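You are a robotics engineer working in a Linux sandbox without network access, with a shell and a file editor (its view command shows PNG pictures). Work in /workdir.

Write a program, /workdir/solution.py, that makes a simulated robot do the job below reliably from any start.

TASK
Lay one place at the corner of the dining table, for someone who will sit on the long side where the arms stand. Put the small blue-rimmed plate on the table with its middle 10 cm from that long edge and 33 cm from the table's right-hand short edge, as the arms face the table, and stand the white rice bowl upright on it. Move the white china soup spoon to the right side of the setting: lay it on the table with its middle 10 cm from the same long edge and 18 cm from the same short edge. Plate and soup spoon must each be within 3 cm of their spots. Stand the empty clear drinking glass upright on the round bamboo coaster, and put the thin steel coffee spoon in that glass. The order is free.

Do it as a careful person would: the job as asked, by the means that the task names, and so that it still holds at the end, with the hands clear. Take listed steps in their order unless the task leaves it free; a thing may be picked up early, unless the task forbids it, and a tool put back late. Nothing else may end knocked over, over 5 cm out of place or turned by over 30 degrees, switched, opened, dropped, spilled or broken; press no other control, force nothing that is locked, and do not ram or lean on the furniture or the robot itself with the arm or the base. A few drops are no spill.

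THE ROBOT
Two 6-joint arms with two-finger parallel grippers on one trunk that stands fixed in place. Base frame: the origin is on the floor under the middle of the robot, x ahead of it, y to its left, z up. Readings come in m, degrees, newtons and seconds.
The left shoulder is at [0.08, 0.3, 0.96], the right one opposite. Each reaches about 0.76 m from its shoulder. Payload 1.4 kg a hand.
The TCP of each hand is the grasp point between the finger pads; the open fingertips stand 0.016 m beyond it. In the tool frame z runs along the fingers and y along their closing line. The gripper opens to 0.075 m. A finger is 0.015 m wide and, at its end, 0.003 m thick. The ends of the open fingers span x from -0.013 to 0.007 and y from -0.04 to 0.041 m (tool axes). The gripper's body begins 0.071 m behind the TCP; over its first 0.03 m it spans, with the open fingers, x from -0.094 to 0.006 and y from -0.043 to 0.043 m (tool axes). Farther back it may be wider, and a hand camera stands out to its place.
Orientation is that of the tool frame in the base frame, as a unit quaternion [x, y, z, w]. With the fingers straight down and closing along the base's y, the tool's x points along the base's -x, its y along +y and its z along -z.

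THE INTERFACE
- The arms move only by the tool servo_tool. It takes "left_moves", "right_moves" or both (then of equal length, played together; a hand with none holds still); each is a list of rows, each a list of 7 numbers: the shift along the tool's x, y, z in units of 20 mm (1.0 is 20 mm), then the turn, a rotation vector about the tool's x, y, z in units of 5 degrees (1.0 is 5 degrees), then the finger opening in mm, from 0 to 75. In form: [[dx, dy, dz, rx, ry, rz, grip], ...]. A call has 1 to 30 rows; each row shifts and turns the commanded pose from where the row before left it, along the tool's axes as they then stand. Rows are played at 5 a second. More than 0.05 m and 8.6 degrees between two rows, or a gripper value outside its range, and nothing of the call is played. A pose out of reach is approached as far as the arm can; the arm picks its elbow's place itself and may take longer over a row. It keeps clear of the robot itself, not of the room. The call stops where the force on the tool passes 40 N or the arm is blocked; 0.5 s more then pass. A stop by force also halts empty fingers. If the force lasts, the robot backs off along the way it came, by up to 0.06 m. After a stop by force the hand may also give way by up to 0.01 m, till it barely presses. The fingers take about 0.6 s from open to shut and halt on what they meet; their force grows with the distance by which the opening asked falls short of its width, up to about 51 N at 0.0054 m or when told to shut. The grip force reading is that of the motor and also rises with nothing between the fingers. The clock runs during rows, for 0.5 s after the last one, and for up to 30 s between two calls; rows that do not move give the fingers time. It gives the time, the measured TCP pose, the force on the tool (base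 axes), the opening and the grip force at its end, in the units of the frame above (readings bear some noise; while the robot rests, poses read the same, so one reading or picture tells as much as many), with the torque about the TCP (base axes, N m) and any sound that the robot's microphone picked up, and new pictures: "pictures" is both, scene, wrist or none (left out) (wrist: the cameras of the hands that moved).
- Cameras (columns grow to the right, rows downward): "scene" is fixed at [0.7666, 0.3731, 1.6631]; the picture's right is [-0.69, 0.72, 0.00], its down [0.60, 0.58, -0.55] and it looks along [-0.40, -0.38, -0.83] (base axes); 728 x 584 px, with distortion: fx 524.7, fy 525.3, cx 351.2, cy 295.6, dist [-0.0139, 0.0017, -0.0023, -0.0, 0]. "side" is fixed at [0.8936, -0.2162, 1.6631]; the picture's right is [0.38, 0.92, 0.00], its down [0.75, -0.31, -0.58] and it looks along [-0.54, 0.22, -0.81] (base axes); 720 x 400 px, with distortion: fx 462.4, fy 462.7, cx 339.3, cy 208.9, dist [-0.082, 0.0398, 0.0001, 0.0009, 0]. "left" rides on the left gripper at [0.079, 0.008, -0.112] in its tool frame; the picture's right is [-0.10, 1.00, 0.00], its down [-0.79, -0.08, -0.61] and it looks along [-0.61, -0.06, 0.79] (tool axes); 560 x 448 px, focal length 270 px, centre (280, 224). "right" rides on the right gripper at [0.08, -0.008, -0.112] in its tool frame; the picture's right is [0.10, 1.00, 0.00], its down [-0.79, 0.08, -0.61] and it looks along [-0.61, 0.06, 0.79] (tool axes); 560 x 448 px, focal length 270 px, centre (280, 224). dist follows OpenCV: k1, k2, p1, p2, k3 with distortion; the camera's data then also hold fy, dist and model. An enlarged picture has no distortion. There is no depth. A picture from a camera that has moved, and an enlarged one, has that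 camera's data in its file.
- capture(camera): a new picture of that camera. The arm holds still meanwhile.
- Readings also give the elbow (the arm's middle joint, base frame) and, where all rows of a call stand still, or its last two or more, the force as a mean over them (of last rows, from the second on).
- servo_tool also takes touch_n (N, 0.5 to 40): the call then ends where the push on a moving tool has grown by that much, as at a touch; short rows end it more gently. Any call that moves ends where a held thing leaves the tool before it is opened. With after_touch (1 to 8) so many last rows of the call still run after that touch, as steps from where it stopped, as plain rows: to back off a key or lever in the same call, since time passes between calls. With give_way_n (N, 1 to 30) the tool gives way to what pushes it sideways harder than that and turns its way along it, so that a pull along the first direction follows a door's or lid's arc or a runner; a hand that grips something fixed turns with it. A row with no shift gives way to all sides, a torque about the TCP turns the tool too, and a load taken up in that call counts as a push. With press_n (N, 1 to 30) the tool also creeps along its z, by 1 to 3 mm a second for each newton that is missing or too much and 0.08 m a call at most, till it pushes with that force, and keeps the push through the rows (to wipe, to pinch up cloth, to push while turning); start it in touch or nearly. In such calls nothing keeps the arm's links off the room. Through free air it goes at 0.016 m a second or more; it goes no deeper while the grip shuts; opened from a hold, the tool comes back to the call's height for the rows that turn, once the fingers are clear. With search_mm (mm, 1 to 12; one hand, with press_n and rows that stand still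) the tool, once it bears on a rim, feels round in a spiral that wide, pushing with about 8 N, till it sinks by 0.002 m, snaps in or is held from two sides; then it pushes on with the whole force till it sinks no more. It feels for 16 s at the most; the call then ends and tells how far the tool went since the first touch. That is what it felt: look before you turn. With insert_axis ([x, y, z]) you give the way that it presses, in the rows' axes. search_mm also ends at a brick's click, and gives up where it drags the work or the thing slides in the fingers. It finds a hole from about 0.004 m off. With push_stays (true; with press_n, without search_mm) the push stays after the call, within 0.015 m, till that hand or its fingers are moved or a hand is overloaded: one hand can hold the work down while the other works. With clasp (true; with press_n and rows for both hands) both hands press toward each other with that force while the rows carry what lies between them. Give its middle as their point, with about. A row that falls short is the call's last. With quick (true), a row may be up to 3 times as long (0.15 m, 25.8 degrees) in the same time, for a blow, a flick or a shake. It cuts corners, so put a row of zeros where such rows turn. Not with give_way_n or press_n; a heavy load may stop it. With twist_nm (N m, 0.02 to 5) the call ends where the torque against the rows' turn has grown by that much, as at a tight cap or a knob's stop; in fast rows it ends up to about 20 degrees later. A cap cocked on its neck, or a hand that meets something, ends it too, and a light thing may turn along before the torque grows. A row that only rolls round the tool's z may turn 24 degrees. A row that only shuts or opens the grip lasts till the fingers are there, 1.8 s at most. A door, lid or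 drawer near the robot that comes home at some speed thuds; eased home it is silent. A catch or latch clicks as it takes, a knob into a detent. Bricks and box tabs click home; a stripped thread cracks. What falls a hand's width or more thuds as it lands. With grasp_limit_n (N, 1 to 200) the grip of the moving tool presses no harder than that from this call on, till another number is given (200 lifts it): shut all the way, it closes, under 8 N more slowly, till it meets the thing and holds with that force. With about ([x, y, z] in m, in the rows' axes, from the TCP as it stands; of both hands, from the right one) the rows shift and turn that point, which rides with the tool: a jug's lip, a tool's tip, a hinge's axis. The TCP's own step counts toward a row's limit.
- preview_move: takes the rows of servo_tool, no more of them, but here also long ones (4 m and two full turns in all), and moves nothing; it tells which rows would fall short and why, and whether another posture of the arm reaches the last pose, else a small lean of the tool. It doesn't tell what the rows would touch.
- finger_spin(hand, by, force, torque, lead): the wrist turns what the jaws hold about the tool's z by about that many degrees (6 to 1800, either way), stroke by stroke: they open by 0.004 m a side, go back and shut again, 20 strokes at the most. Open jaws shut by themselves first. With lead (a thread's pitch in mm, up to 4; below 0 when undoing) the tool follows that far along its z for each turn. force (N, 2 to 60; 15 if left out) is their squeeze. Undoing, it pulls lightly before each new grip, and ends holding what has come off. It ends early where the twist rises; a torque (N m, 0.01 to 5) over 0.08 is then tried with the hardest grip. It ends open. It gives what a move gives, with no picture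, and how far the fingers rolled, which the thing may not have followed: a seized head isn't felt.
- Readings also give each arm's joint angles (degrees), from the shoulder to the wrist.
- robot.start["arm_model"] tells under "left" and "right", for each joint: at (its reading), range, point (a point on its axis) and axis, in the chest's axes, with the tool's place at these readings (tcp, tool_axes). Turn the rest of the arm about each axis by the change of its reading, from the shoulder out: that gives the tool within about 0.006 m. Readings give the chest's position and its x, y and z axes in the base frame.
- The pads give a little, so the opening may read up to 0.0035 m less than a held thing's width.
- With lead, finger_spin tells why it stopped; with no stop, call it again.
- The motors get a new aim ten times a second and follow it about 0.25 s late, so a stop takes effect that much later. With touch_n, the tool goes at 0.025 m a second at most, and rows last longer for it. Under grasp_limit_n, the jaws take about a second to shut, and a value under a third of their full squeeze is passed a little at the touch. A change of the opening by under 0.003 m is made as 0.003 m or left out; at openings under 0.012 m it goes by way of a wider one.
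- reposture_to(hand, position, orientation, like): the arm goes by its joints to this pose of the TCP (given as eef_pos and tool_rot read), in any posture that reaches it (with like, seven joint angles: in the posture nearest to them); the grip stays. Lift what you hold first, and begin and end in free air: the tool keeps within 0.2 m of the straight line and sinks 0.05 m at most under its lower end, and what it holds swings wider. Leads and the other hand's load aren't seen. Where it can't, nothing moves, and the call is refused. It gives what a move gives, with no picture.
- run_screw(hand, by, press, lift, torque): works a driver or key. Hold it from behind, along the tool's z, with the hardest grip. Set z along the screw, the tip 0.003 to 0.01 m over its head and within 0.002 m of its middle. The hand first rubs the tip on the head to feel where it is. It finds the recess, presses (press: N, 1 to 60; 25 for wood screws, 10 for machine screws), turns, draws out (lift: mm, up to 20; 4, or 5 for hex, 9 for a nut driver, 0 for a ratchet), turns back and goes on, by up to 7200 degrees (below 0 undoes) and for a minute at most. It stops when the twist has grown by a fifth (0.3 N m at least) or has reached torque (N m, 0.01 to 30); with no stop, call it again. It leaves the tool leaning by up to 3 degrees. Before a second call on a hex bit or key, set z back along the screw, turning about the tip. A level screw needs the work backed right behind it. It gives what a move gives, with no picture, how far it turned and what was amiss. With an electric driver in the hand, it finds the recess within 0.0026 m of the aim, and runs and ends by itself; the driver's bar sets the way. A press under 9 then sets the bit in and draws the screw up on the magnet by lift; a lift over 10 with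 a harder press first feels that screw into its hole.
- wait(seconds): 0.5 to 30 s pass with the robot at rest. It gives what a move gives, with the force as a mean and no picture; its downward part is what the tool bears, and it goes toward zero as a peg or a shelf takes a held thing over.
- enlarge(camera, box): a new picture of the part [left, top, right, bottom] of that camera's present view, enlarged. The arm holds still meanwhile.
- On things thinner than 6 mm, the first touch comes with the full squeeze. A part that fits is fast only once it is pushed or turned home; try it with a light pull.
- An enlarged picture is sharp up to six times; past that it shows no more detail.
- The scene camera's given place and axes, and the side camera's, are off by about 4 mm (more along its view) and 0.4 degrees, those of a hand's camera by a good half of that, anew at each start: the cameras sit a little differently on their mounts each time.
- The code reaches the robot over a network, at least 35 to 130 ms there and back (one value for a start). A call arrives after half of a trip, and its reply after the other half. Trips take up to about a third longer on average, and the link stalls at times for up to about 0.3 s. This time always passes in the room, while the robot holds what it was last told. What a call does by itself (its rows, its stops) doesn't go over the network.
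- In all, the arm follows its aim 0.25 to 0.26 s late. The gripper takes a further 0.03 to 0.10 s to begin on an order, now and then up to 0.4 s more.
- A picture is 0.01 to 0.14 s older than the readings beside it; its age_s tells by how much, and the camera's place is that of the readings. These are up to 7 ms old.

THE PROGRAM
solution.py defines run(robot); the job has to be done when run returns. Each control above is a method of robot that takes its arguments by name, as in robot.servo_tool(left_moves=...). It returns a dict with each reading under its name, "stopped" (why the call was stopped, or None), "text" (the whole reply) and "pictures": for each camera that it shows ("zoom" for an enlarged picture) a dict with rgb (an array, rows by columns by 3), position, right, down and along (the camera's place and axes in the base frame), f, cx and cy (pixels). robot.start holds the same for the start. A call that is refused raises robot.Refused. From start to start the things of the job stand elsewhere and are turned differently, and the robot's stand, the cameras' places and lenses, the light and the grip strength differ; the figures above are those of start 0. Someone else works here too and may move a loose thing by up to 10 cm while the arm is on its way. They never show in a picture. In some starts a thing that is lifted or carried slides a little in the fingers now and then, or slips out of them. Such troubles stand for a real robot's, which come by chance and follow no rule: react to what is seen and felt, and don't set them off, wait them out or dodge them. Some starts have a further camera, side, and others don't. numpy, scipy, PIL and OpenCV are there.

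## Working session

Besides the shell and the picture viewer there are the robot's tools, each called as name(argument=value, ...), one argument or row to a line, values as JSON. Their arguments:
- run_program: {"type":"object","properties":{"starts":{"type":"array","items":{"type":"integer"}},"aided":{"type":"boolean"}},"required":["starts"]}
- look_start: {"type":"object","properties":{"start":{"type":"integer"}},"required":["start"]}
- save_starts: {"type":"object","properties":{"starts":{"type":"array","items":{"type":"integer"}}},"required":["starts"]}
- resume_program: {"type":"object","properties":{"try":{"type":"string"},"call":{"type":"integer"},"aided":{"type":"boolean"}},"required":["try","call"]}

Start 0 reads:
t: 0.0
left_eef_pos: [0.3969, 0.299, 0.8852]
left_tool_rot: [0.004, 1.0, 0.002, 0.0]
left_ft_force: [-0.5, -1.0, 0.4]
left_ft_torque: [0.03, 0.01, -0.01]
left_gripper_width: 0.075
left_gripper_force: 0.1
left_joint angles: [0.3, 26.7, 0.0, 93.2, 60.1, 90.2, -0.3]
left_elbow: [0.1989, 0.299, 1.196]
right_eef_pos: [0.3973, -0.3029, 0.8847]
right_tool_rot: [0.0, 1.0, -0.002, 0.001]
right_ft_force: [-0.3, -0.3, -0.7]
right_ft_torque: [-0.01, -0.02, 0.01]
right_gripper_width: 0.075
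right_gripper_force: 0.0
right_joint angles: [-0.3, 26.7, 0.0, 93.4, 59.8, 90.3, -0.3]
right_elbow: [0.199, -0.3007, 1.1961]
chest position: [-0.0001, 0.0001, 0.96]
chest axes: [[1.0, 0.0, 0.0], [0.0, 1.0, 0.0], [0.0, 0.0, 1.0]]
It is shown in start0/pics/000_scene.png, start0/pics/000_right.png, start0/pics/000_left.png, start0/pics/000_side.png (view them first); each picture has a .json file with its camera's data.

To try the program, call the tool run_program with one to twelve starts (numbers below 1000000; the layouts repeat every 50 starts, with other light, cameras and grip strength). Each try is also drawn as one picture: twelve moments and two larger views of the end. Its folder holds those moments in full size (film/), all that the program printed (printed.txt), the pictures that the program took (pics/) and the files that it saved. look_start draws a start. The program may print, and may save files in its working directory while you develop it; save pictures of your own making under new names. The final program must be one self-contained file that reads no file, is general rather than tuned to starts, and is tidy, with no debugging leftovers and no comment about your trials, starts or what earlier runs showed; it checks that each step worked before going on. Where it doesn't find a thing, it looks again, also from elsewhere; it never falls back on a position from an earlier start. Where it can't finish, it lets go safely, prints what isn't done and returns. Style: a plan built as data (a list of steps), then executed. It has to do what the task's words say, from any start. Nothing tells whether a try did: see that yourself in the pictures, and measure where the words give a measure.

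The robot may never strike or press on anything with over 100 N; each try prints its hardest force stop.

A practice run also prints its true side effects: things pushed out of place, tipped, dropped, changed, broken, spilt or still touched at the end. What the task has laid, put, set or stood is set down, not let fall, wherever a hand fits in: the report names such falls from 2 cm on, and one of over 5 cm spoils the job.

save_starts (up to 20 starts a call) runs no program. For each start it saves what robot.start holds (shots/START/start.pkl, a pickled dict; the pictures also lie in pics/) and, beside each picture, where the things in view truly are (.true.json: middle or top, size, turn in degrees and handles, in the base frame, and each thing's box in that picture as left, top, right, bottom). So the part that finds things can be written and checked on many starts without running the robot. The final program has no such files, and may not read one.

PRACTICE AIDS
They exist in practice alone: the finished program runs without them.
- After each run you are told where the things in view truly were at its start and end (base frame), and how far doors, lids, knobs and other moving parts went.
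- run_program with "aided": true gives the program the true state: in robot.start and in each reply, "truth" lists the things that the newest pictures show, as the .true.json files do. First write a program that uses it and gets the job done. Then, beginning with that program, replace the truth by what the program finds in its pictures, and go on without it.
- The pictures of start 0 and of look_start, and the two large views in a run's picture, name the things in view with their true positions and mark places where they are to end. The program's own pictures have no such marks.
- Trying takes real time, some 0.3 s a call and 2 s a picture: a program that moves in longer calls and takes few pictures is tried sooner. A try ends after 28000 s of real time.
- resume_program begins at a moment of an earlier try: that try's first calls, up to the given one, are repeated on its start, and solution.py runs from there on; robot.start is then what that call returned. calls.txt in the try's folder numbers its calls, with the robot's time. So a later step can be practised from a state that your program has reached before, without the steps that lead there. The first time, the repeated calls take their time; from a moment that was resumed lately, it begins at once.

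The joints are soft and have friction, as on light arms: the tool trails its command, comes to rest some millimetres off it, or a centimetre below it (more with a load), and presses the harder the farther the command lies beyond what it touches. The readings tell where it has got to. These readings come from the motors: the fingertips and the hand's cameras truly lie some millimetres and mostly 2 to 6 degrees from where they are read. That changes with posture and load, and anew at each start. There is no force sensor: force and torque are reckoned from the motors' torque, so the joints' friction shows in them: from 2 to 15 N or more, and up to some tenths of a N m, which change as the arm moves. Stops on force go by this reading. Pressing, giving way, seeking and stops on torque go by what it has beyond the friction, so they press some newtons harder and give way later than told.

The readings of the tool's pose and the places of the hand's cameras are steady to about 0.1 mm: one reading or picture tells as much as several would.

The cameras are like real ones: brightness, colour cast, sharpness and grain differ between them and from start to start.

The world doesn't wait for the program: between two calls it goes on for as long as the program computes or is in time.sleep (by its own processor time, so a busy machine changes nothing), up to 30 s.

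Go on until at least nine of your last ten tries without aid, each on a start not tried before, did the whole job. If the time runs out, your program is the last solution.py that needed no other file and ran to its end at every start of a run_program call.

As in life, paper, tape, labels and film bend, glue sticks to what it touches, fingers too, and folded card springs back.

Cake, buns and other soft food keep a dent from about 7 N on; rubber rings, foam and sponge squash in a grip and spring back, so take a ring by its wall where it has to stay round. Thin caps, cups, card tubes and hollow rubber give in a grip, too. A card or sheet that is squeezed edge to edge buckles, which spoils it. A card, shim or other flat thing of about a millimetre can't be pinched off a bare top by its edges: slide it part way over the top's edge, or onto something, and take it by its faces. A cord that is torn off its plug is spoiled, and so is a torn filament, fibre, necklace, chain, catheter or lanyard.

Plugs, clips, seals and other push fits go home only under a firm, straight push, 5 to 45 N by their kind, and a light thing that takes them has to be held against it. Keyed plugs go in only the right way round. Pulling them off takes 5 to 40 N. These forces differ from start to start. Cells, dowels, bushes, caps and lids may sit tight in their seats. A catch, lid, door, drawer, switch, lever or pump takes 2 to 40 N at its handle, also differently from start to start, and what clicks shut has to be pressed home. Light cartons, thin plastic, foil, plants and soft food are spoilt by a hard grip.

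```bash
cd /workdir; ls -laR . | head -50; cat start0/pics/*.json; nproc; free -g; python3 -V; pip list 2>/dev/null
```

```text
.:
total 16
drwxr-xr-x  4 agent agent 4096 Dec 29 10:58 .
drwxr-xr-x 22 root  root  4096 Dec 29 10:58 ..
drwxr-xr-x  2 agent agent 4096 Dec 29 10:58 pics
drwxr-xr-x  3 agent agent 4096 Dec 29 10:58 start0

./pics:
total 8
drwxr-xr-x 2 agent agent 4096 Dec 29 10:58 .
drwxr-xr-x 4 agent agent 4096 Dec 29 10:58 ..

./start0:
total 12
drwxr-xr-x 3 agent agent 4096 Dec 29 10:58 .
drwxr-xr-x 4 agent agent 4096 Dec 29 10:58 ..
drwxr-xr-x 2 agent agent 4096 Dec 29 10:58 pics

./start0/pics:
total 1688
drwxr-xr-x 2 agent agent   4096 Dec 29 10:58 .
drwxr-xr-x 3 agent agent   4096 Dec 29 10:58 ..
-rw-r--r-- 1 agent agent    198 Jan  1  1970 000_left.json
-rw-r--r-- 1 agent agent 329578 Jan  1  1970 000_left.png
-rw-r--r-- 1 agent agent    198 Jan  1  1970 000_right.json
-rw-r--r-- 1 agent agent 337248 Jan  1  1970 000_right.png
-rw-r--r-- 1 agent agent    271 Jan  1  1970 000_scene.json
-rw-r--r-- 1 agent agent 586177 Jan  1  1970 000_scene.png
-rw-r--r-- 1 agent agent    275 Jan  1  1970 000_side.json
-rw-r--r-- 1 agent agent 442043 Jan  1  1970 000_side.png
{"position": [0.3174, 0.3069, 0.9967], "right": [0.1069, 0.9943, 0.0027], "down": [0.7872, -0.0862, 0.6106], "along": [0.6072, -0.0631, -0.792], "f": 269.6, "cx": 280.0, "cy": 224.0, "age_s": 0.032}{"position": [0.317, -0.3083, 0.9971], "right": [-0.0973, 0.9953, -0.0068], "down": [0.7861, 0.081, 0.6128], "along": [0.6103, 0.0543, -0.7903], "f": 269.6, "cx": 280.0, "cy": 224.0, "age_s": 0.024}{"position": [0.7666, 0.3731, 1.6631], "right": [-0.6926, 0.7213, 0.0], "down": [0.6003, 0.5763, -0.5546], "along": [-0.4, -0.3841, -0.8321], "f": 524.7, "cx": 351.2, "cy": 295.6, "fy": 525.3, "dist": [-0.0139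, 0.0017, -0.0023, -0.0, 0], "model": "radial", "age_s": 0.05}{"position": [0.8936, -0.2162, 1.6631], "right": [0.3822, 0.9241, 0.0], "down": [0.7526, -0.3113, -0.5802], "along": [-0.5361, 0.2218, -0.8145], "f": 462.4, "cx": 339.3, "cy": 208.9, "fy": 462.7, "dist": [-0.082, 0.0398, 0.0001, 0.0009, 0], "model": "radial", "age_s": 0.048}2
               total        used        free      shared  buff/cache   available
Mem:               3           0           3           0           0           3
Swap:              0           0           0
Python 3.13.15
```

View /workdir/start0/pics/000_scene.png

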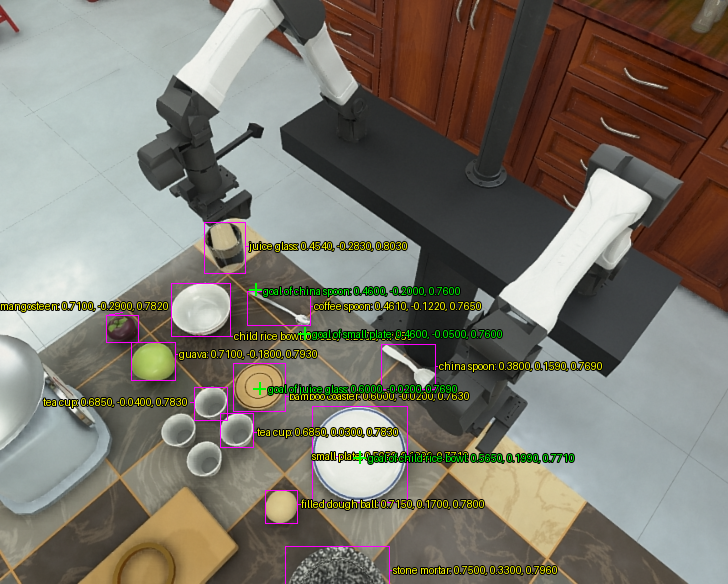

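View /workdir/start0/pics/000_right.png

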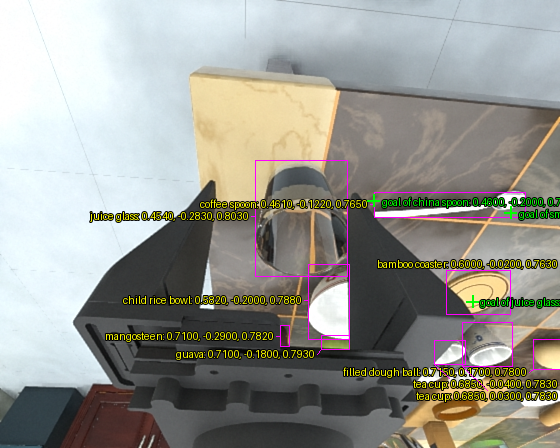

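View /workdir/start0/pics/000_left.png

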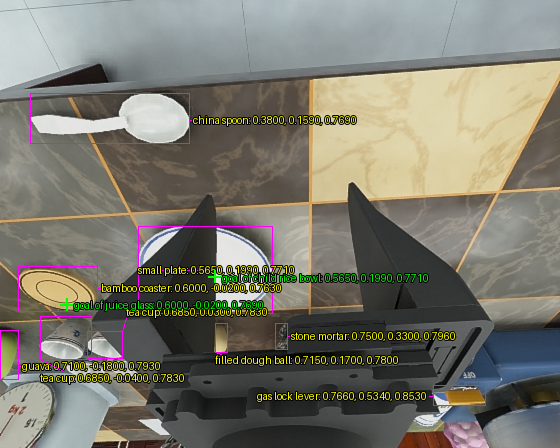

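View /workdir/start0/pics/000_side.png

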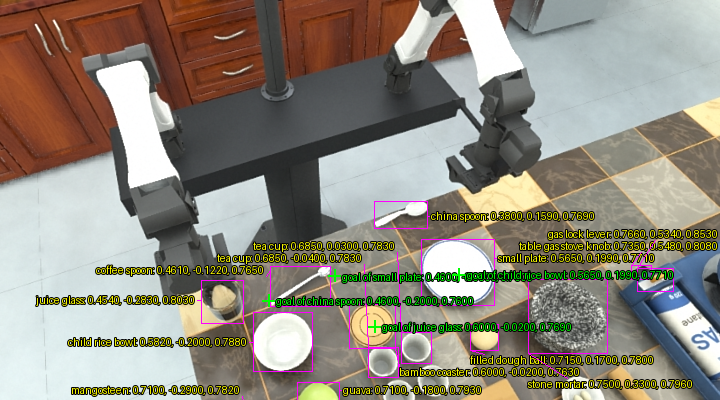

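save_starts(
  starts=[0,1,2,3,4,5,6,7,8,9,10,11,12,13,14,15,16,17,18,19],
)

```text
shots/0: start.pkl, pics/000_scene.true.json, pics/000_right.true.json, pics/000_left.true.json, pics/000_side.true.json
shots/1: start.pkl, pics/000_scene.true.json, pics/000_right.true.json, pics/000_left.true.json, pics/000_side.true.json
shots/2: start.pkl, pics/000_scene.true.json, pics/000_right.true.json, pics/000_left.true.json, pics/000_side.true.json
shots/3: start.pkl, pics/000_scene.true.json, pics/000_right.true.json, pics/000_left.true.json, pics/000_side.true.json
shots/4: start.pkl, pics/000_scene.true.json, pics/000_right.true.json, pics/000_left.true.json, pics/000_side.true.json
shots/5: start.pkl, pics/000_scene.true.json, pics/000_right.true.json, pics/000_left.true.json, pics/000_side.true.json
shots/6: start.pkl, pics/000_scene.true.json, pics/000_right.true.json, pics/000_left.true.json, pics/000_side.true.json
shots/7: start.pkl, pics/000_scene.true.json, pics/000_right.true.json, pics/000_left.true.json, pics/000_side.true.json
shots/8: start.pkl, pics/000_scene.true.json, pics/000_right.true.json, pics/000_left.true.json, pics/000_side.true.json
shots/9: start.pkl, pics/000_scene.true.json, pics/000_right.true.json, pics/000_left.true.json, pics/000_side.true.json
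shots/10: start.pkl, pics/000_scene.true.json, pics/000_right.true.json, pics/000_left.true.json, pics/000_side.true.json
shots/11: start.pkl, pics/000_scene.true.json, pics/000_right.true.json, pics/000_left.true.json, pics/000_side.true.json
shots/12: start.pkl, pics/000_scene.true.json, pics/000_right.true.json, pics/000_left.true.json, pics/000_side.true.json
shots/13: start.pkl, pics/000_scene.true.json, pics/000_right.true.json, pics/000_left.true.json, pics/000_side.true.json
shots/14: start.pkl, pics/000_scene.true.json, pics/000_right.true.json, pics/000_left.true.json, pics/000_side.true.json
shots/15: start.pkl, pics/000_scene.true.json, pics/000_right.true.json, pics/000_left.true.json, pics/000_side.true.json
shots/16: start.pkl, pics/000_scene.true.json, pics/000_right.true.json, pics/000_left.true.json, pics/000_side.true.json
shots/17: start.pkl, pics/000_scene.true.json, pics/000_right.true.json, pics/000_left.true.json, pics/000_side.true.json
shots/18: start.pkl, pics/000_scene.true.json, pics/000_right.true.json, pics/000_left.true.json, pics/000_side.true.json
shots/19: start.pkl, pics/000_scene.true.json, pics/000_right.true.json, pics/000_left.true.json, pics/000_side.true.json
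```

save_starts(
  starts=[20,21,22,23,24,25,26,27,28,29,30,31,32,33,34,35,36,37,38,39],
)

```text
shots/20: start.pkl, pics/000_scene.true.json, pics/000_right.true.json, pics/000_left.true.json, pics/000_side.true.json
shots/21: start.pkl, pics/000_scene.true.json, pics/000_right.true.json, pics/000_left.true.json, pics/000_side.true.json
shots/22: start.pkl, pics/000_scene.true.json, pics/000_right.true.json, pics/000_left.true.json, pics/000_side.true.json
shots/23: start.pkl, pics/000_scene.true.json, pics/000_right.true.json, pics/000_left.true.json, pics/000_side.true.json
shots/24: start.pkl, pics/000_scene.true.json, pics/000_right.true.json, pics/000_left.true.json, pics/000_side.true.json
shots/25: start.pkl, pics/000_scene.true.json, pics/000_right.true.json, pics/000_left.true.json, pics/000_side.true.json
shots/26: start.pkl, pics/000_scene.true.json, pics/000_right.true.json, pics/000_left.true.json, pics/000_side.true.json
shots/27: start.pkl, pics/000_scene.true.json, pics/000_right.true.json, pics/000_left.true.json, pics/000_side.true.json
shots/28: start.pkl, pics/000_scene.true.json, pics/000_right.true.json, pics/000_left.true.json, pics/000_side.true.json
shots/29: start.pkl, pics/000_scene.true.json, pics/000_right.true.json, pics/000_left.true.json, pics/000_side.true.json
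shots/30: start.pkl, pics/000_scene.true.json, pics/000_right.true.json, pics/000_left.true.json, pics/000_side.true.json
shots/31: start.pkl, pics/000_scene.true.json, pics/000_right.true.json, pics/000_left.true.json, pics/000_side.true.json
shots/32: start.pkl, pics/000_scene.true.json, pics/000_right.true.json, pics/000_left.true.json, pics/000_side.true.json
shots/33: start.pkl, pics/000_scene.true.json, pics/000_right.true.json, pics/000_left.true.json, pics/000_side.true.json
shots/34: start.pkl, pics/000_scene.true.json, pics/000_right.true.json, pics/000_left.true.json, pics/000_side.true.json
shots/35: start.pkl, pics/000_scene.true.json, pics/000_right.true.json, pics/000_left.true.json, pics/000_side.true.json
shots/36: start.pkl, pics/000_scene.true.json, pics/000_right.true.json, pics/000_left.true.json, pics/000_side.true.json
shots/37: start.pkl, pics/000_scene.true.json, pics/000_right.true.json, pics/000_left.true.json, pics/000_side.true.json
shots/38: start.pkl, pics/000_scene.true.json, pics/000_right.true.json, pics/000_left.true.json, pics/000_side.true.json
shots/39: start.pkl, pics/000_scene.true.json, pics/000_right.true.json, pics/000_left.true.json, pics/000_side.true.json
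```

```bash
cd /workdir; mkdir -p dev view; cat > dev/tab.py <<'E'
import json,glob,os,pickle,numpy as np
def truth(s):
    T={}
    for f in sorted(glob.glob(f'shots/{s}/pics/*.true.json')):
        for t in json.load(open(f))['things']:
            n=t['name']
            if n in T and T[n].get('centre')!=t.get('centre'): n=n+str(t.get('centre'))
            T[n]=t
    return T
if __name__=='__main__':
  S=sorted(int(x) for x in os.listdir('shots'))
  for n in ['dining table','small plate','child rice bowl','china spoon','juice glass','bamboo coaster','coffee spoon']:
    print(n)
    for s in S:
        t=truth(s).get(n)
        print('  ',s,t and (t.get('centre',t.get('top')),t['size'],t['yaw']))
E
python3 dev/tab.py
```

```text
dining table
   0 ([0.495, 0.62, 0.76], [0.25, 1.8], 0.0)
   1 ([0.495, 0.62, 0.76], [0.25, 1.8], 0.0)
   2 ([0.495, 0.67, 0.76], [0.25, 1.8], 0.0)
   3 None
   4 ([0.495, 0.62, 0.76], [0.25, 1.8], 0.0)
   5 ([0.545, 0.67, 0.76], [0.25, 1.8], 0.0)
   6 None
   7 ([0.495, 0.72, 0.76], [0.25, 1.8], 0.0)
   8 ([0.495, 0.62, 0.76], [0.25, 1.8], 0.0)
   9 None
   10 ([0.545, 0.72, 0.76], [0.25, 1.8], 0.0)
   11 ([0.545, 0.67, 0.76], [0.25, 1.8], 0.0)
   12 ([0.495, 0.72, 0.76], [0.25, 1.8], 0.0)
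   13 ([0.495, 0.62, 0.76], [0.25, 1.8], 0.0)
   14 ([0.495, 0.62, 0.76], [0.25, 1.8], 0.0)
   15 ([0.545, 0.62, 0.76], [0.25, 1.8], 0.0)
   16 ([0.445, 0.67, 0.76], [0.25, 1.8], 0.0)
   17 ([0.545, 0.67, 0.76], [0.25, 1.8], 0.0)
   18 ([0.495, 0.62, 0.76], [0.25, 1.8], 0.0)
   19 ([0.495, 0.67, 0.76], [0.25, 1.8], 0.0)
   20 ([0.495, 0.62, 0.76], [0.25, 1.8], 0.0)
   21 ([0.445, 0.72, 0.76], [0.25, 1.8], 0.0)
   22 ([0.495, 0.72, 0.76], [0.25, 1.8], 0.0)
   23 ([0.445, 0.67, 0.76], [0.25, 1.8], 0.0)
   24 ([0.495, 0.72, 0.76], [0.25, 1.8], 0.0)
   25 None
   26 ([0.445, 0.62, 0.76], [0.25, 1.8], 0.0)
   27 ([0.545, 0.62, 0.76], [0.25, 1.8], 0.0)
   28 ([0.495, 0.72, 0.76], [0.25, 1.8], 0.0)
   29 ([0.495, 0.67, 0.76], [0.25, 1.8], 0.0)
   30 ([0.445, 0.67, 0.76], [0.25, 1.8], 0.0)
   31 ([0.545, 0.67, 0.76], [0.25, 1.8], 0.0)
   32 None
   33 ([0.495, 0.62, 0.76], [0.25, 1.8], 0.0)
   34 ([0.445, 0.62, 0.76], [0.25, 1.8], 0.0)
   35 ([0.495, 0.62, 0.76], [0.25, 1.8], 0.0)
   36 ([0.495, 0.72, 0.76], [0.25, 1.8], 0.0)
   37 ([0.545, 0.72, 0.76], [0.25, 1.8], 0.0)
   38 ([0.445, 0.72, 0.76], [0.25, 1.8], 0.0)
   39 ([0.495, 0.62, 0.76], [0.25, 1.8], 0.0)
small plate
   0 ([0.565, 0.199, 0.771], [0.16, 0.152, 0.023], 179.0)
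   1 ([0.566, 0.178, 0.771], [0.16, 0.152, 0.023], 89.0)
   2 ([0.566, 0.271, 0.771], [0.16, 0.152, 0.023], -179.0)
   3 ([0.57, 0.22, 0.771], [0.16, 0.152, 0.023], 0.0)
   4 ([0.57, 0.17, 0.771], [0.16, 0.152, 0.023], 0.0)
   5 ([0.618, 0.212, 0.771], [0.16, 0.152, 0.023], -178.0)
   6 ([0.57, 0.22, 0.771], [0.16, 0.152, 0.023], 0.0)
   7 ([0.552, 0.279, 0.771], [0.16, 0.152, 0.023], -180.0)
   8 ([0.57, 0.17, 0.771], [0.16, 0.152, 0.023], 0.0)
   9 ([0.582, 0.263, 0.771], [0.16, 0.152, 0.023], 0.0)
   10 ([0.648, 0.251, 0.771], [0.16, 0.152, 0.023], -90.0)
   11 ([0.62, 0.22, 0.771], [0.16, 0.152, 0.023], 0.0)
   12 ([0.57, 0.27, 0.771], [0.16, 0.152, 0.023], 0.0)
   13 ([0.57, 0.17, 0.771], [0.16, 0.152, 0.023], 0.0)
   14 ([0.57, 0.17, 0.771], [0.16, 0.152, 0.023], 0.0)
   15 ([0.62, 0.17, 0.771], [0.16, 0.152, 0.023], 0.0)
   16 ([0.52, 0.206, 0.771], [0.16, 0.152, 0.023], -1.0)
   17 ([0.62, 0.22, 0.771], [0.16, 0.152, 0.023], 0.0)
   18 ([0.573, 0.196, 0.771], [0.16, 0.152, 0.023], -92.0)
   19 ([0.599, 0.217, 0.771], [0.16, 0.152, 0.023], -89.0)
   20 ([0.519, 0.149, 0.771], [0.16, 0.152, 0.023], -179.0)
   21 ([0.52, 0.27, 0.771], [0.16, 0.152, 0.023], 0.0)
   22 ([0.565, 0.294, 0.771], [0.16, 0.152, 0.023], -90.0)
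   23 ([0.52, 0.22, 0.771], [0.16, 0.152, 0.023], 0.0)
   24 ([0.57, 0.27, 0.771], [0.16, 0.152, 0.023], 0.0)
   25 ([0.539, 0.198, 0.771], [0.16, 0.152, 0.023], -88.0)
   26 ([0.52, 0.17, 0.771], [0.16, 0.152, 0.023], 0.0)
   27 ([0.62, 0.17, 0.771], [0.16, 0.152, 0.023], 0.0)
   28 ([0.57, 0.27, 0.771], [0.16, 0.152, 0.023], 0.0)
   29 ([0.585, 0.286, 0.771], [0.16, 0.152, 0.023], 91.0)
   30 ([0.52, 0.22, 0.771], [0.16, 0.152, 0.023], 0.0)
   31 ([0.614, 0.257, 0.771], [0.16, 0.152, 0.023], -91.0)
   32 ([0.526, 0.246, 0.771], [0.16, 0.152, 0.023], -179.0)
   33 ([0.57, 0.17, 0.771], [0.16, 0.152, 0.023], 0.0)
   34 ([0.52, 0.17, 0.771], [0.16, 0.152, 0.023], 0.0)
   35 ([0.577, 0.172, 0.771], [0.16, 0.152, 0.023], -180.0)
   36 ([0.57, 0.27, 0.771], [0.16, 0.152, 0.023], 0.0)
   37 ([0.604, 0.278, 0.771], [0.16, 0.152, 0.023], 89.0)
   38 ([0.504, 0.311, 0.771], [0.16, 0.152, 0.023], 90.0)
   39 ([0.515, 0.265, 0.771], [0.16, 0.152, 0.023], -89.0)
child rice bowl
   0 ([0.582, -0.2, 0.788], [0.109, 0.11, 0.056], 0.0)
   1 ([0.582, -0.2, 0.788], [0.109, 0.11, 0.056], 0.0)
   2 ([0.567, -0.181, 0.788], [0.109, 0.11, 0.056], 14.0)
   3 ([0.586, -0.182, 0.788], [0.109, 0.11, 0.056], 154.0)
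   4 ([0.582, -0.2, 0.788], [0.109, 0.11, 0.056], 0.0)
   5 ([0.632, -0.15, 0.788], [0.109, 0.11, 0.056], 0.0)
   6 ([0.582, -0.174, 0.788], [0.109, 0.11, 0.056], -66.0)
   7 ([0.595, -0.097, 0.788], [0.109, 0.11, 0.056], 88.0)
   8 ([0.594, -0.274, 0.788], [0.109, 0.11, 0.056], -8.0)
   9 ([0.647, -0.131, 0.788], [0.109, 0.11, 0.056], 94.0)
   10 ([0.632, -0.1, 0.788], [0.109, 0.11, 0.056], 0.0)
   11 ([0.64, -0.225, 0.788], [0.109, 0.11, 0.056], 160.0)
   12 ([0.565, -0.135, 0.788], [0.109, 0.11, 0.056], 1.0)
   13 ([0.582, -0.287, 0.788], [0.109, 0.11, 0.056], -33.0)
   14 ([0.591, -0.232, 0.788], [0.109, 0.11, 0.056], -85.0)
   15 ([0.635, -0.22, 0.788], [0.109, 0.11, 0.056], -91.0)
   16 ([0.526, -0.2, 0.788], [0.109, 0.11, 0.056], -75.0)
   17 ([0.632, -0.15, 0.788], [0.109, 0.11, 0.056], 0.0)
   18 ([0.594, -0.237, 0.788], [0.109, 0.11, 0.056], -98.0)
   19 ([0.538, -0.216, 0.788], [0.109, 0.11, 0.056], 66.0)
   20 ([0.599, -0.236, 0.788], [0.109, 0.11, 0.056], 3.0)
   21 ([0.548, -0.132, 0.788], [0.109, 0.11, 0.056], -10.0)
   22 ([0.577, -0.107, 0.788], [0.109, 0.11, 0.056], 11.0)
   23 ([0.528, -0.158, 0.788], [0.109, 0.11, 0.056], 180.0)
   24 ([0.575, -0.169, 0.788], [0.109, 0.11, 0.056], -100.0)
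   25 ([0.58, -0.186, 0.788], [0.109, 0.11, 0.056], 162.0)
   26 ([0.551, -0.206, 0.788], [0.109, 0.11, 0.056], -3.0)
   27 ([0.653, -0.243, 0.788], [0.109, 0.11, 0.056], -177.0)
   28 ([0.59, -0.15, 0.788], [0.109, 0.11, 0.056], -75.0)
   29 ([0.578, -0.165, 0.788], [0.109, 0.11, 0.056], 5.0)
   30 ([0.549, -0.159, 0.788], [0.109, 0.11, 0.056], 4.0)
   31 ([0.632, -0.232, 0.788], [0.109, 0.11, 0.056], 179.0)
   32 ([0.588, -0.15, 0.788], [0.109, 0.11, 0.056], -107.0)
   33 ([0.572, -0.25, 0.788], [0.109, 0.11, 0.056], 84.0)
   34 ([0.532, -0.2, 0.788], [0.109, 0.11, 0.056], 0.0)
   35 ([0.582, -0.2, 0.788], [0.109, 0.11, 0.056], 0.0)
   36 ([0.569, -0.144, 0.788], [0.109, 0.11, 0.056], -91.0)
   37 ([0.606, -0.117, 0.788], [0.109, 0.11, 0.056], 88.0)
   38 ([0.531, -0.156, 0.788], [0.109, 0.11, 0.056], -78.0)
   39 ([0.594, -0.216, 0.788], [0.109, 0.11, 0.056], 78.0)
china spoon
   0 ([0.38, 0.159, 0.769], [0.135, 0.04, 0.018], 90.0)
   1 ([0.433, 0.114, 0.769], [0.135, 0.04, 0.018], 90.0)
   2 ([0.38, 0.186, 0.769], [0.135, 0.04, 0.018], 90.0)
   3 ([0.407, 0.211, 0.769], [0.135, 0.04, 0.018], 90.0)
   4 ([0.501, 0.014, 0.769], [0.135, 0.04, 0.018], 90.0)
   5 ([0.451, 0.18, 0.769], [0.135, 0.04, 0.018], 90.0)
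   6 ([0.399, 0.166, 0.769], [0.135, 0.04, 0.018], 90.0)
   7 ([0.408, 0.271, 0.769], [0.135, 0.04, 0.018], 90.0)
   8 ([0.44, 0.002, 0.769], [0.135, 0.04, 0.018], 90.0)
   9 ([0.461, 0.153, 0.769], [0.135, 0.04, 0.018], 90.0)
   10 ([0.456, 0.175, 0.769], [0.135, 0.04, 0.018], 90.0)
   11 ([0.446, 0.192, 0.769], [0.135, 0.04, 0.018], 90.0)
   12 ([0.497, 0.097, 0.769], [0.135, 0.04, 0.018], 90.0)
   13 ([0.42, 0.156, 0.769], [0.135, 0.04, 0.018], 90.0)
   14 ([0.378, 0.134, 0.769], [0.135, 0.04, 0.018], 90.0)
   15 ([0.46, 0.135, 0.769], [0.135, 0.04, 0.018], 90.0)
   16 ([0.375, 0.101, 0.769], [0.135, 0.04, 0.018], 90.0)
   17 ([0.448, 0.174, 0.769], [0.135, 0.04, 0.018], 90.0)
   18 ([0.407, 0.134, 0.769], [0.135, 0.04, 0.018], 90.0)
   19 ([0.448, 0.131, 0.769], [0.135, 0.04, 0.018], 90.0)
   20 ([0.379, 0.186, 0.769], [0.135, 0.04, 0.018], 90.0)
   21 ([0.378, 0.138, 0.769], [0.135, 0.04, 0.018], 90.0)
   22 ([0.421, 0.057, 0.769], [0.135, 0.04, 0.018], 90.0)
   23 ([0.39, 0.191, 0.769], [0.135, 0.04, 0.018], 90.0)
   24 ([0.384, 0.275, 0.769], [0.135, 0.04, 0.018], 90.0)
   25 ([0.416, 0.092, 0.769], [0.135, 0.04, 0.018], 90.0)
   26 ([0.391, 0.172, 0.769], [0.135, 0.04, 0.018], 90.0)
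   27 ([0.475, 0.175, 0.769], [0.135, 0.04, 0.018], 90.0)
   28 ([0.485, 0.082, 0.769], [0.135, 0.04, 0.018], 90.0)
   29 ([0.383, 0.245, 0.769], [0.135, 0.04, 0.018], 90.0)
   30 ([0.349, 0.141, 0.769], [0.135, 0.04, 0.018], 90.0)
   31 ([0.509, 0.039, 0.769], [0.135, 0.04, 0.018], 90.0)
   32 ([0.401, 0.291, 0.769], [0.135, 0.04, 0.018], 90.0)
   33 ([0.458, 0.197, 0.769], [0.135, 0.04, 0.018], 90.0)
   34 ([0.365, 0.118, 0.769], [0.135, 0.04, 0.018], 90.0)
   35 ([0.417, 0.003, 0.769], [0.135, 0.04, 0.018], 90.0)
   36 ([0.385, 0.25, 0.769], [0.135, 0.04, 0.018], 90.0)
   37 ([0.473, 0.138, 0.769], [0.135, 0.04, 0.018], 90.0)
   38 ([0.36, 0.313, 0.769], [0.135, 0.04, 0.018], 90.0)
   39 ([0.438, -0.032, 0.769], [0.135, 0.04, 0.018], 90.0)
juice glass
   0 ([0.454, -0.283, 0.803], [0.072, 0.073, 0.085], -63.0)
   1 ([0.585, -0.326, 0.803], [0.072, 0.073, 0.085], 48.0)
   2 ([0.417, -0.239, 0.803], [0.072, 0.073, 0.085], 106.0)
   3 ([0.423, -0.21, 0.803], [0.072, 0.073, 0.085], 169.0)
   4 ([0.586, -0.327, 0.803], [0.072, 0.073, 0.085], 145.0)
   5 ([0.648, -0.294, 0.803], [0.072, 0.073, 0.085], -114.0)
   6 ([0.413, -0.256, 0.803], [0.072, 0.073, 0.085], -106.0)
   7 ([0.423, -0.227, 0.803], [0.072, 0.073, 0.085], -150.0)
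   8 ([0.429, -0.256, 0.803], [0.072, 0.073, 0.085], 147.0)
   9 ([0.445, -0.17, 0.803], [0.072, 0.073, 0.085], -116.0)
   10 ([0.51, -0.177, 0.803], [0.072, 0.073, 0.085], -156.0)
   11 ([0.449, -0.289, 0.803], [0.072, 0.073, 0.085], -55.0)
   12 ([0.423, -0.159, 0.803], [0.072, 0.073, 0.085], 171.0)
   13 ([0.433, -0.3, 0.803], [0.072, 0.073, 0.085], -130.0)
   14 ([0.47, -0.328, 0.803], [0.072, 0.073, 0.085], -21.0)
   15 ([0.449, -0.297, 0.803], [0.072, 0.073, 0.085], -28.0)
   16 ([0.361, -0.254, 0.803], [0.072, 0.073, 0.085], 130.0)
   17 ([0.553, -0.268, 0.803], [0.072, 0.073, 0.085], 100.0)
   18 ([0.427, -0.255, 0.803], [0.072, 0.073, 0.085], 8.0)
   19 ([0.396, -0.208, 0.803], [0.072, 0.073, 0.085], -115.0)
   20 ([0.444, -0.258, 0.803], [0.072, 0.073, 0.085], 45.0)
   21 ([0.356, -0.178, 0.803], [0.072, 0.073, 0.085], 30.0)
   22 ([0.592, -0.231, 0.803], [0.072, 0.073, 0.085], -19.0)
   23 ([0.546, -0.281, 0.803], [0.072, 0.073, 0.085], 161.0)
   24 ([0.411, -0.229, 0.803], [0.072, 0.073, 0.085], 153.0)
   25 ([0.441, -0.248, 0.803], [0.072, 0.073, 0.085], -81.0)
   26 ([0.404, -0.193, 0.803], [0.072, 0.073, 0.085], -120.0)
   27 ([0.514, -0.268, 0.803], [0.072, 0.073, 0.085], -62.0)
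   28 ([0.399, -0.197, 0.803], [0.072, 0.073, 0.085], -57.0)
   29 ([0.399, -0.197, 0.803], [0.072, 0.073, 0.085], 104.0)
   30 ([0.42, -0.271, 0.803], [0.072, 0.073, 0.085], -71.0)
   31 ([0.474, -0.299, 0.803], [0.072, 0.073, 0.085], 90.0)
   32 ([0.444, -0.162, 0.803], [0.072, 0.073, 0.085], 42.0)
   33 ([0.453, -0.257, 0.803], [0.072, 0.073, 0.085], 166.0)
   34 ([0.39, -0.279, 0.803], [0.072, 0.073, 0.085], -178.0)
   35 ([0.54, -0.32, 0.803], [0.072, 0.073, 0.085], 159.0)
   36 ([0.421, -0.165, 0.803], [0.072, 0.073, 0.085], 4.0)
   37 ([0.599, -0.245, 0.803], [0.072, 0.073, 0.085], 8.0)
   38 ([0.38, -0.167, 0.803], [0.072, 0.073, 0.085], 82.0)
   39 ([0.493, -0.344, 0.803], [0.072, 0.073, 0.085], 110.0)
bamboo coaster
   0 ([0.6, -0.02, 0.763], [0.094, 0.094, 0.006], 0.0)
   1 ([0.6, -0.02, 0.763], [0.094, 0.094, 0.006], 0.0)
   2 ([0.6, 0.03, 0.763], [0.094, 0.094, 0.006], 0.0)
   3 ([0.6, 0.03, 0.763], [0.094, 0.094, 0.006], 0.0)
   4 ([0.6, -0.02, 0.763], [0.094, 0.094, 0.006], 0.0)
   5 ([0.65, 0.03, 0.763], [0.094, 0.094, 0.006], 0.0)
   6 ([0.6, 0.03, 0.763], [0.094, 0.094, 0.006], 0.0)
   7 ([0.6, 0.08, 0.763], [0.094, 0.094, 0.006], 0.0)
   8 ([0.6, -0.02, 0.763], [0.094, 0.094, 0.006], 0.0)
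   9 ([0.65, 0.08, 0.763], [0.094, 0.094, 0.006], 0.0)
   10 ([0.65, 0.08, 0.763], [0.094, 0.094, 0.006], 0.0)
   11 ([0.65, 0.03, 0.763], [0.094, 0.094, 0.006], 0.0)
   12 ([0.6, 0.08, 0.763], [0.094, 0.094, 0.006], 0.0)
   13 ([0.6, -0.02, 0.763], [0.094, 0.094, 0.006], 0.0)
   14 ([0.6, -0.02, 0.763], [0.094, 0.094, 0.006], 0.0)
   15 ([0.65, -0.02, 0.763], [0.094, 0.094, 0.006], 0.0)
   16 ([0.55, 0.03, 0.763], [0.094, 0.094, 0.006], 0.0)
   17 ([0.65, 0.03, 0.763], [0.094, 0.094, 0.006], 0.0)
   18 ([0.6, -0.02, 0.763], [0.094, 0.094, 0.006], 0.0)
   19 ([0.6, 0.03, 0.763], [0.094, 0.094, 0.006], 0.0)
   20 ([0.6, -0.02, 0.763], [0.094, 0.094, 0.006], 0.0)
   21 ([0.55, 0.08, 0.763], [0.094, 0.094, 0.006], 0.0)
   22 ([0.6, 0.08, 0.763], [0.094, 0.094, 0.006], 0.0)
   23 ([0.55, 0.03, 0.763], [0.094, 0.094, 0.006], 0.0)
   24 ([0.6, 0.08, 0.763], [0.094, 0.094, 0.006], 0.0)
   25 ([0.6, 0.03, 0.763], [0.094, 0.094, 0.006], 0.0)
   26 ([0.55, -0.02, 0.763], [0.094, 0.094, 0.006], 0.0)
   27 ([0.65, -0.02, 0.763], [0.094, 0.094, 0.006], 0.0)
   28 ([0.6, 0.08, 0.763], [0.094, 0.094, 0.006], 0.0)
   29 ([0.6, 0.03, 0.763], [0.094, 0.094, 0.006], 0.0)
   30 ([0.55, 0.03, 0.763], [0.094, 0.094, 0.006], 0.0)
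   31 ([0.65, 0.03, 0.763], [0.094, 0.094, 0.006], 0.0)
   32 ([0.6, 0.08, 0.763], [0.094, 0.094, 0.006], 0.0)
   33 ([0.6, -0.02, 0.763], [0.094, 0.094, 0.006], 0.0)
   34 ([0.55, -0.02, 0.763], [0.094, 0.094, 0.006], 0.0)
   35 ([0.6, -0.02, 0.763], [0.094, 0.094, 0.006], 0.0)
   36 ([0.6, 0.08, 0.763], [0.094, 0.094, 0.006], 0.0)
   37 ([0.65, 0.08, 0.763], [0.094, 0.094, 0.006], 0.0)
   38 ([0.55, 0.08, 0.763], [0.094, 0.094, 0.006], 0.0)
   39 ([0.6, -0.02, 0.763], [0.094, 0.094, 0.006], 0.0)
coffee spoon
   0 ([0.461, -0.122, 0.765], [0.15, 0.022, 0.01], 103.0)
   1 ([0.469, -0.041, 0.765], [0.15, 0.022, 0.01], 136.0)
   2 ([0.466, -0.016, 0.765], [0.15, 0.022, 0.01], 149.0)
   3 ([0.461, -0.017, 0.765], [0.15, 0.022, 0.01], 73.0)
   4 ([0.434, -0.188, 0.765], [0.15, 0.022, 0.01], -94.0)
   5 ([0.458, -0.162, 0.765], [0.15, 0.022, 0.01], 72.0)
   6 ([0.407, -0.012, 0.765], [0.15, 0.022, 0.01], -125.0)
   7 ([0.42, 0.001, 0.765], [0.15, 0.022, 0.01], -173.0)
   8 ([0.426, -0.168, 0.765], [0.15, 0.022, 0.01], -173.0)
   9 ([0.524, 0.045, 0.765], [0.15, 0.022, 0.01], 93.0)
   10 ([0.48, -0.055, 0.765], [0.15, 0.022, 0.01], 2.0)
   11 ([0.472, -0.116, 0.765], [0.15, 0.022, 0.01], -60.0)
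   12 ([0.401, 0.013, 0.765], [0.15, 0.022, 0.01], -127.0)
   13 ([0.503, -0.117, 0.765], [0.15, 0.022, 0.01], -5.0)
   14 ([0.426, -0.094, 0.765], [0.15, 0.022, 0.01], 43.0)
   15 ([0.502, -0.081, 0.765], [0.15, 0.022, 0.01], -163.0)
   16 ([0.398, -0.115, 0.765], [0.15, 0.022, 0.01], 108.0)
   17 ([0.454, -0.068, 0.765], [0.15, 0.022, 0.01], -119.0)
   18 ([0.435, -0.133, 0.765], [0.15, 0.022, 0.01], 43.0)
   19 ([0.423, -0.088, 0.765], [0.15, 0.022, 0.01], 169.0)
   20 ([0.463, -0.089, 0.765], [0.15, 0.022, 0.01], 24.0)
   21 ([0.4, -0.038, 0.765], [0.15, 0.022, 0.01], -85.0)
   22 ([0.478, -0.035, 0.765], [0.15, 0.022, 0.01], -92.0)
   23 ([0.407, 0.037, 0.765], [0.15, 0.022, 0.01], 1.0)
   24 ([0.403, -0.018, 0.765], [0.15, 0.022, 0.01], -114.0)
   25 ([0.448, -0.011, 0.765], [0.15, 0.022, 0.01], -7.0)
   26 ([0.441, -0.05, 0.765], [0.15, 0.022, 0.01], 115.0)
   27 ([0.517, -0.118, 0.765], [0.15, 0.022, 0.01], -64.0)
   28 ([0.412, 0.035, 0.765], [0.15, 0.022, 0.01], 88.0)
   29 ([0.417, -0.052, 0.765], [0.15, 0.022, 0.01], 86.0)
   30 ([0.399, -0.045, 0.765], [0.15, 0.022, 0.01], -131.0)
   31 ([0.464, -0.122, 0.764], [0.15, 0.022, 0.01], 0.0)
   32 ([0.396, 0.029, 0.765], [0.15, 0.022, 0.01], -100.0)
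   33 ([0.418, -0.083, 0.765], [0.15, 0.022, 0.01], -34.0)
   34 ([0.391, -0.01, 0.765], [0.15, 0.022, 0.01], 4.0)
   35 ([0.399, -0.208, 0.765], [0.15, 0.022, 0.01], -68.0)
   36 ([0.408, 0.052, 0.765], [0.15, 0.022, 0.01], 43.0)
   37 ([0.428, -0.086, 0.765], [0.15, 0.022, 0.01], 82.0)
   38 ([0.393, 0.027, 0.765], [0.15, 0.022, 0.01], -126.0)
   39 ([0.379, -0.076, 0.765], [0.15, 0.022, 0.01], -84.0)
```

```bash
cd /workdir; ls; cat > dev/mosaic.py <<'E'
import sys,pickle,numpy as np,cv2
cam=sys.argv[1]; S=[int(x) for x in sys.argv[2].split(',')]; cols=int(sys.argv[3]); out=sys.argv[4]
ims=[]
for s in S:
    d=pickle.load(open(f'shots/{s}/start.pkl','rb'))
    if cam not in d['pictures']: continue
    im=d['pictures'][cam]['rgb'][:,:,::-1].copy()
    cv2.putText(im,str(s),(5,25),0,0.9,(0,0,255),2)
    ims.append(im)
h=max(i.shape[0] for i in ims);w=max(i.shape[1] for i in ims)
rows=(len(ims)+cols-1)//cols
M=np.zeros((rows*h,cols*w,3),np.uint8)
for k,i in enumerate(ims): M[k//cols*h:k//cols*h+i.shape[0],k%cols*w:k%cols*w+i.shape[1]]=i
cv2.imwrite(out,M)
E
python3 dev/mosaic.py scene 1,2,3,4,5,6 3 view/m1.png; python3 dev/mosaic.py scene 7,8,9,10,11,12 3 view/m2.png
python3 - <<'E'
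import pickle,numpy as np
for s in range(40):
    d=pickle.load(open(f'shots/{s}/start.pkl','rb'))
    p=d['pictures']
    print(s,[ (c,p[c]['rgb'].shape[:2],round(p[c]['f']),p[c]['position'].round(2).tolist(),p[c]['along'].round(2).tolist()) for c in p if c in('scene','side')], p['left']['f'],p['right']['f'], d['chest position'][2], d['left_eef_pos'][2])
E
```

```text
dev
pics
shots
start0
view
0 [('scene', (584, 728), 525, [0.77, 0.37, 1.66], [-0.4, -0.38, -0.83]), ('side', (400, 720), 462, [0.89, -0.22, 1.66], [-0.54, 0.22, -0.81])] 269.6 269.6 0.96 0.8852
1 [('scene', (584, 728), 629, [0.75, -0.42, 1.67], [-0.29, 0.43, -0.86]), ('side', (400, 720), 381, [0.97, 0.44, 1.43], [-0.57, -0.53, -0.63])] 269.6 269.6 0.96 0.8856
2 [('scene', (584, 728), 735, [1.13, 0.04, 1.48], [-0.79, 0.01, -0.61]), ('side', (400, 720), 518, [1.33, 1.0, 1.91], [-0.56, -0.57, -0.61])] 269.6 269.6 0.9602 0.8896
3 [('scene', (584, 728), 712, [0.96, -0.09, 1.64], [-0.6, 0.13, -0.79]), ('side', (400, 720), 365, [0.81, 0.64, 1.41], [-0.47, -0.66, -0.59])] 269.6 269.6 0.96 0.8851
4 [('scene', (584, 728), 553, [0.79, 0.33, 1.65], [-0.35, -0.41, -0.84]), ('side', (400, 720), 439, [0.82, -0.37, 1.65], [-0.36, 0.39, -0.85])] 269.6 269.6 0.9601 0.8857
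5 [('scene', (584, 728), 793, [1.12, -0.52, 1.88], [-0.46, 0.44, -0.77]), ('side', (400, 720), 357, [0.83, 0.49, 1.59], [-0.31, -0.55, -0.77])] 269.6 269.6 0.9599 0.8849
6 [('scene', (584, 728), 750, [1.05, -0.21, 1.52], [-0.69, 0.24, -0.68]), ('side', (400, 720), 346, [0.84, 0.52, 1.53], [-0.41, -0.58, -0.71])] 269.6 269.6 0.96 0.8871
7 [('scene', (584, 728), 699, [0.95, -0.37, 1.55], [-0.6, 0.41, -0.69]), ('side', (400, 720), 350, [0.91, 0.34, 1.63], [-0.53, -0.33, -0.78])] 269.6 269.6 0.96 0.8903
8 [('scene', (584, 728), 541, [0.9, 0.28, 1.6], [-0.51, -0.37, -0.78]), ('side', (400, 720), 467, [0.88, -0.35, 1.6], [-0.49, 0.34, -0.8])] 269.6 269.6 0.9602 0.886
9 [('scene', (584, 728), 757, [0.95, -0.25, 1.64], [-0.53, 0.29, -0.8]), ('side', (400, 720), 344, [0.72, 0.52, 1.64], [-0.28, -0.52, -0.81])] 269.6 269.6 0.9601 0.8877
10 [('scene', (584, 728), 646, [1.06, 0.12, 1.64], [-0.62, -0.09, -0.78]), ('side', (400, 720), 518, [0.92, -0.68, 1.9], [-0.35, 0.55, -0.75])] 269.6 269.6 0.9601 0.8871
11 [('scene', (584, 728), 764, [1.19, 0.32, 1.91], [-0.57, -0.26, -0.78]), ('side', (400, 720), 462, [1.0, -0.22, 1.64], [-0.57, 0.22, -0.79])] 269.6 269.6 0.96 0.8848
12 [('scene', (584, 728), 528, [0.77, 0.53, 1.6], [-0.34, -0.52, -0.78]), ('side', (400, 720), 518, [0.92, -0.34, 1.6], [-0.53, 0.39, -0.75])] 269.6 269.6 0.9602 0.885
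13 [('scene', (584, 728), 536, [0.84, 0.47, 1.52], [-0.41, -0.58, -0.71]), ('side', (400, 720), 518, [1.13, -0.26, 1.91], [-0.56, 0.19, -0.8])] 269.6 269.6 0.9602 0.8856
14 [('scene', (584, 728), 793, [1.21, 0.23, 1.84], [-0.63, -0.23, -0.74]), ('side', (400, 720), 461, [0.79, -0.51, 1.59], [-0.38, 0.54, -0.75])] 269.6 269.6 0.9601 0.8857
15 [('scene', (584, 728), 554, [1.0, 0.47, 1.42], [-0.58, -0.55, -0.61]), ('side', (400, 720), 518, [0.69, -0.71, 1.42], [-0.34, 0.72, -0.61])] 269.6 269.6 0.9599 0.8892
16 [('scene', (584, 728), 658, [1.1, 0.18, 1.38], [-0.82, -0.19, -0.54]), ('side', (400, 720), 518, [1.31, 0.69, 2.08], [-0.57, -0.42, -0.71])] 269.6 269.6 0.9598 0.8913
17 [('scene', (584, 728), 739, [0.98, -0.36, 1.58], [-0.57, 0.38, -0.73]), ('side', (400, 720), 497, [0.94, 0.73, 1.83], [-0.34, -0.58, -0.74])] 269.6 269.6 0.9599 0.8855
18 [('scene', (584, 728), 534, [0.9, 0.3, 1.61], [-0.51, -0.35, -0.79]), ('side', (400, 720), 518, [1.24, 1.14, 1.75], [-0.51, -0.69, -0.52])] 269.6 269.6 0.9599 0.8874
19 [('scene', (584, 728), 547, [0.84, 0.61, 1.46], [-0.39, -0.66, -0.64]), ('side', (400, 720), 518, [1.38, 0.16, 1.73], [-0.76, -0.12, -0.64])] 269.6 269.6 0.9601 0.8867
20 [('scene', (584, 728), 601, [0.94, 0.14, 1.55], [-0.63, -0.22, -0.74]), ('side', (400, 720), 518, [1.39, 0.26, 2.14], [-0.63, -0.18, -0.76])] 269.6 269.6 0.9602 0.8841
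21 [('scene', (584, 728), 774, [0.73, -0.38, 1.67], [-0.4, 0.42, -0.82]), ('side', (400, 720), 478, [0.99, 0.61, 1.87], [-0.47, -0.45, -0.76])] 269.6 269.6 0.96 0.8854
22 [('scene', (584, 728), 789, [1.08, 0.71, 1.78], [-0.48, -0.52, -0.7]), ('side', (400, 720), 518, [0.99, 0.04, 1.66], [-0.59, -0.03, -0.81])] 269.6 269.6 0.9601 0.8854
23 [('scene', (584, 728), 628, [0.9, 0.15, 1.65], [-0.51, -0.22, -0.83]), ('side', (400, 720), 518, [1.19, -0.44, 1.78], [-0.61, 0.38, -0.7])] 269.6 269.6 0.9599 0.8858
24 [('scene', (584, 728), 793, [1.18, -0.4, 1.84], [-0.59, 0.37, -0.72]), ('side', (400, 720), 518, [1.35, 0.31, 1.72], [-0.74, -0.21, -0.64])] 269.6 269.6 0.96 0.8858
25 [('scene', (584, 728), 712, [1.06, 0.03, 1.5], [-0.75, -0.04, -0.66]), ('side', (400, 720), 513, [1.04, 0.68, 1.72], [-0.5, -0.55, -0.67])] 269.6 269.6 0.96 0.8873
26 [('scene', (584, 728), 698, [0.88, -0.25, 1.58], [-0.56, 0.29, -0.78]), ('side', (400, 720), 372, [0.88, 0.44, 1.46], [-0.54, -0.52, -0.66])] 269.6 269.6 0.9601 0.8861
27 [('scene', (584, 728), 591, [1.1, 0.28, 1.44], [-0.69, -0.35, -0.63]), ('side', (400, 720), 518, [0.76, 0.77, 1.82], [-0.19, -0.65, -0.74])] 269.6 269.6 0.9599 0.8861
28 [('scene', (584, 728), 584, [1.06, 0.25, 1.54], [-0.68, -0.26, -0.69]), ('side', (400, 720), 518, [1.1, -0.31, 1.95], [-0.52, 0.26, -0.81])] 269.6 269.6 0.96 0.8856
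29 [('scene', (584, 728), 748, [0.97, -0.15, 1.65], [-0.58, 0.22, -0.78]), ('side', (400, 720), 518, [1.44, -0.31, 2.22], [-0.61, 0.23, -0.76])] 269.6 269.6 0.9602 0.8861
30 [('scene', (584, 728), 595, [1.02, 0.35, 1.42], [-0.7, -0.39, -0.6]), ('side', (400, 720), 518, [1.17, -0.68, 1.6], [-0.64, 0.54, -0.55])] 269.6 269.6 0.9601 0.8858
31 [('scene', (584, 728), 516, [0.98, 0.41, 1.58], [-0.49, -0.46, -0.74]), ('side', (400, 720), 468, [0.82, -0.46, 1.65], [-0.35, 0.48, -0.81])] 269.6 269.6 0.9601 0.8859
32 [('scene', (584, 728), 720, [1.01, -0.11, 1.56], [-0.66, 0.18, -0.73]), ('side', (400, 720), 492, [0.83, 0.62, 1.92], [-0.36, -0.45, -0.82])] 269.6 269.6 0.9598 0.8854
33 [('scene', (584, 728), 545, [0.82, 0.48, 1.53], [-0.42, -0.55, -0.72]), ('side', (400, 720), 518, [1.27, -0.25, 1.76], [-0.69, 0.21, -0.7])] 269.6 269.6 0.9601 0.8886
34 [('scene', (584, 728), 793, [1.13, 0.39, 1.8], [-0.61, -0.33, -0.72]), ('side', (400, 720), 518, [1.24, -0.76, 2.07], [-0.54, 0.46, -0.71])] 269.6 269.6 0.96 0.8846
35 [('scene', (584, 728), 566, [0.9, 0.25, 1.62], [-0.49, -0.33, -0.81]), ('side', (400, 720), 518, [1.42, -0.3, 1.6], [-0.8, 0.22, -0.56])] 269.6 269.6 0.9599 0.8901
36 [('scene', (584, 728), 758, [1.0, 0.78, 1.76], [-0.48, -0.55, -0.69]), ('side', (400, 720), 518, [1.06, -0.17, 1.54], [-0.69, 0.25, -0.68])] 269.6 269.6 0.96 0.8851
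37 [('scene', (584, 728), 526, [0.79, 0.51, 1.64], [-0.32, -0.49, -0.81]), ('side', (400, 720), 518, [1.03, -0.09, 1.64], [-0.61, 0.13, -0.79])] 269.6 269.6 0.9599 0.8849
38 [('scene', (584, 728), 719, [0.78, 0.74, 1.92], [-0.3, -0.52, -0.8]), ('side', (400, 720), 518, [0.91, -0.3, 1.59], [-0.56, 0.35, -0.75])] 269.6 269.6 0.9602 0.8849
39 [('scene', (584, 728), 770, [0.87, -0.6, 1.49], [-0.51, 0.57, -0.64]), ('side', (400, 720), 435, [1.03, 0.14, 1.61], [-0.64, -0.21, -0.74])] 269.6 269.6 0.9601 0.8877
```

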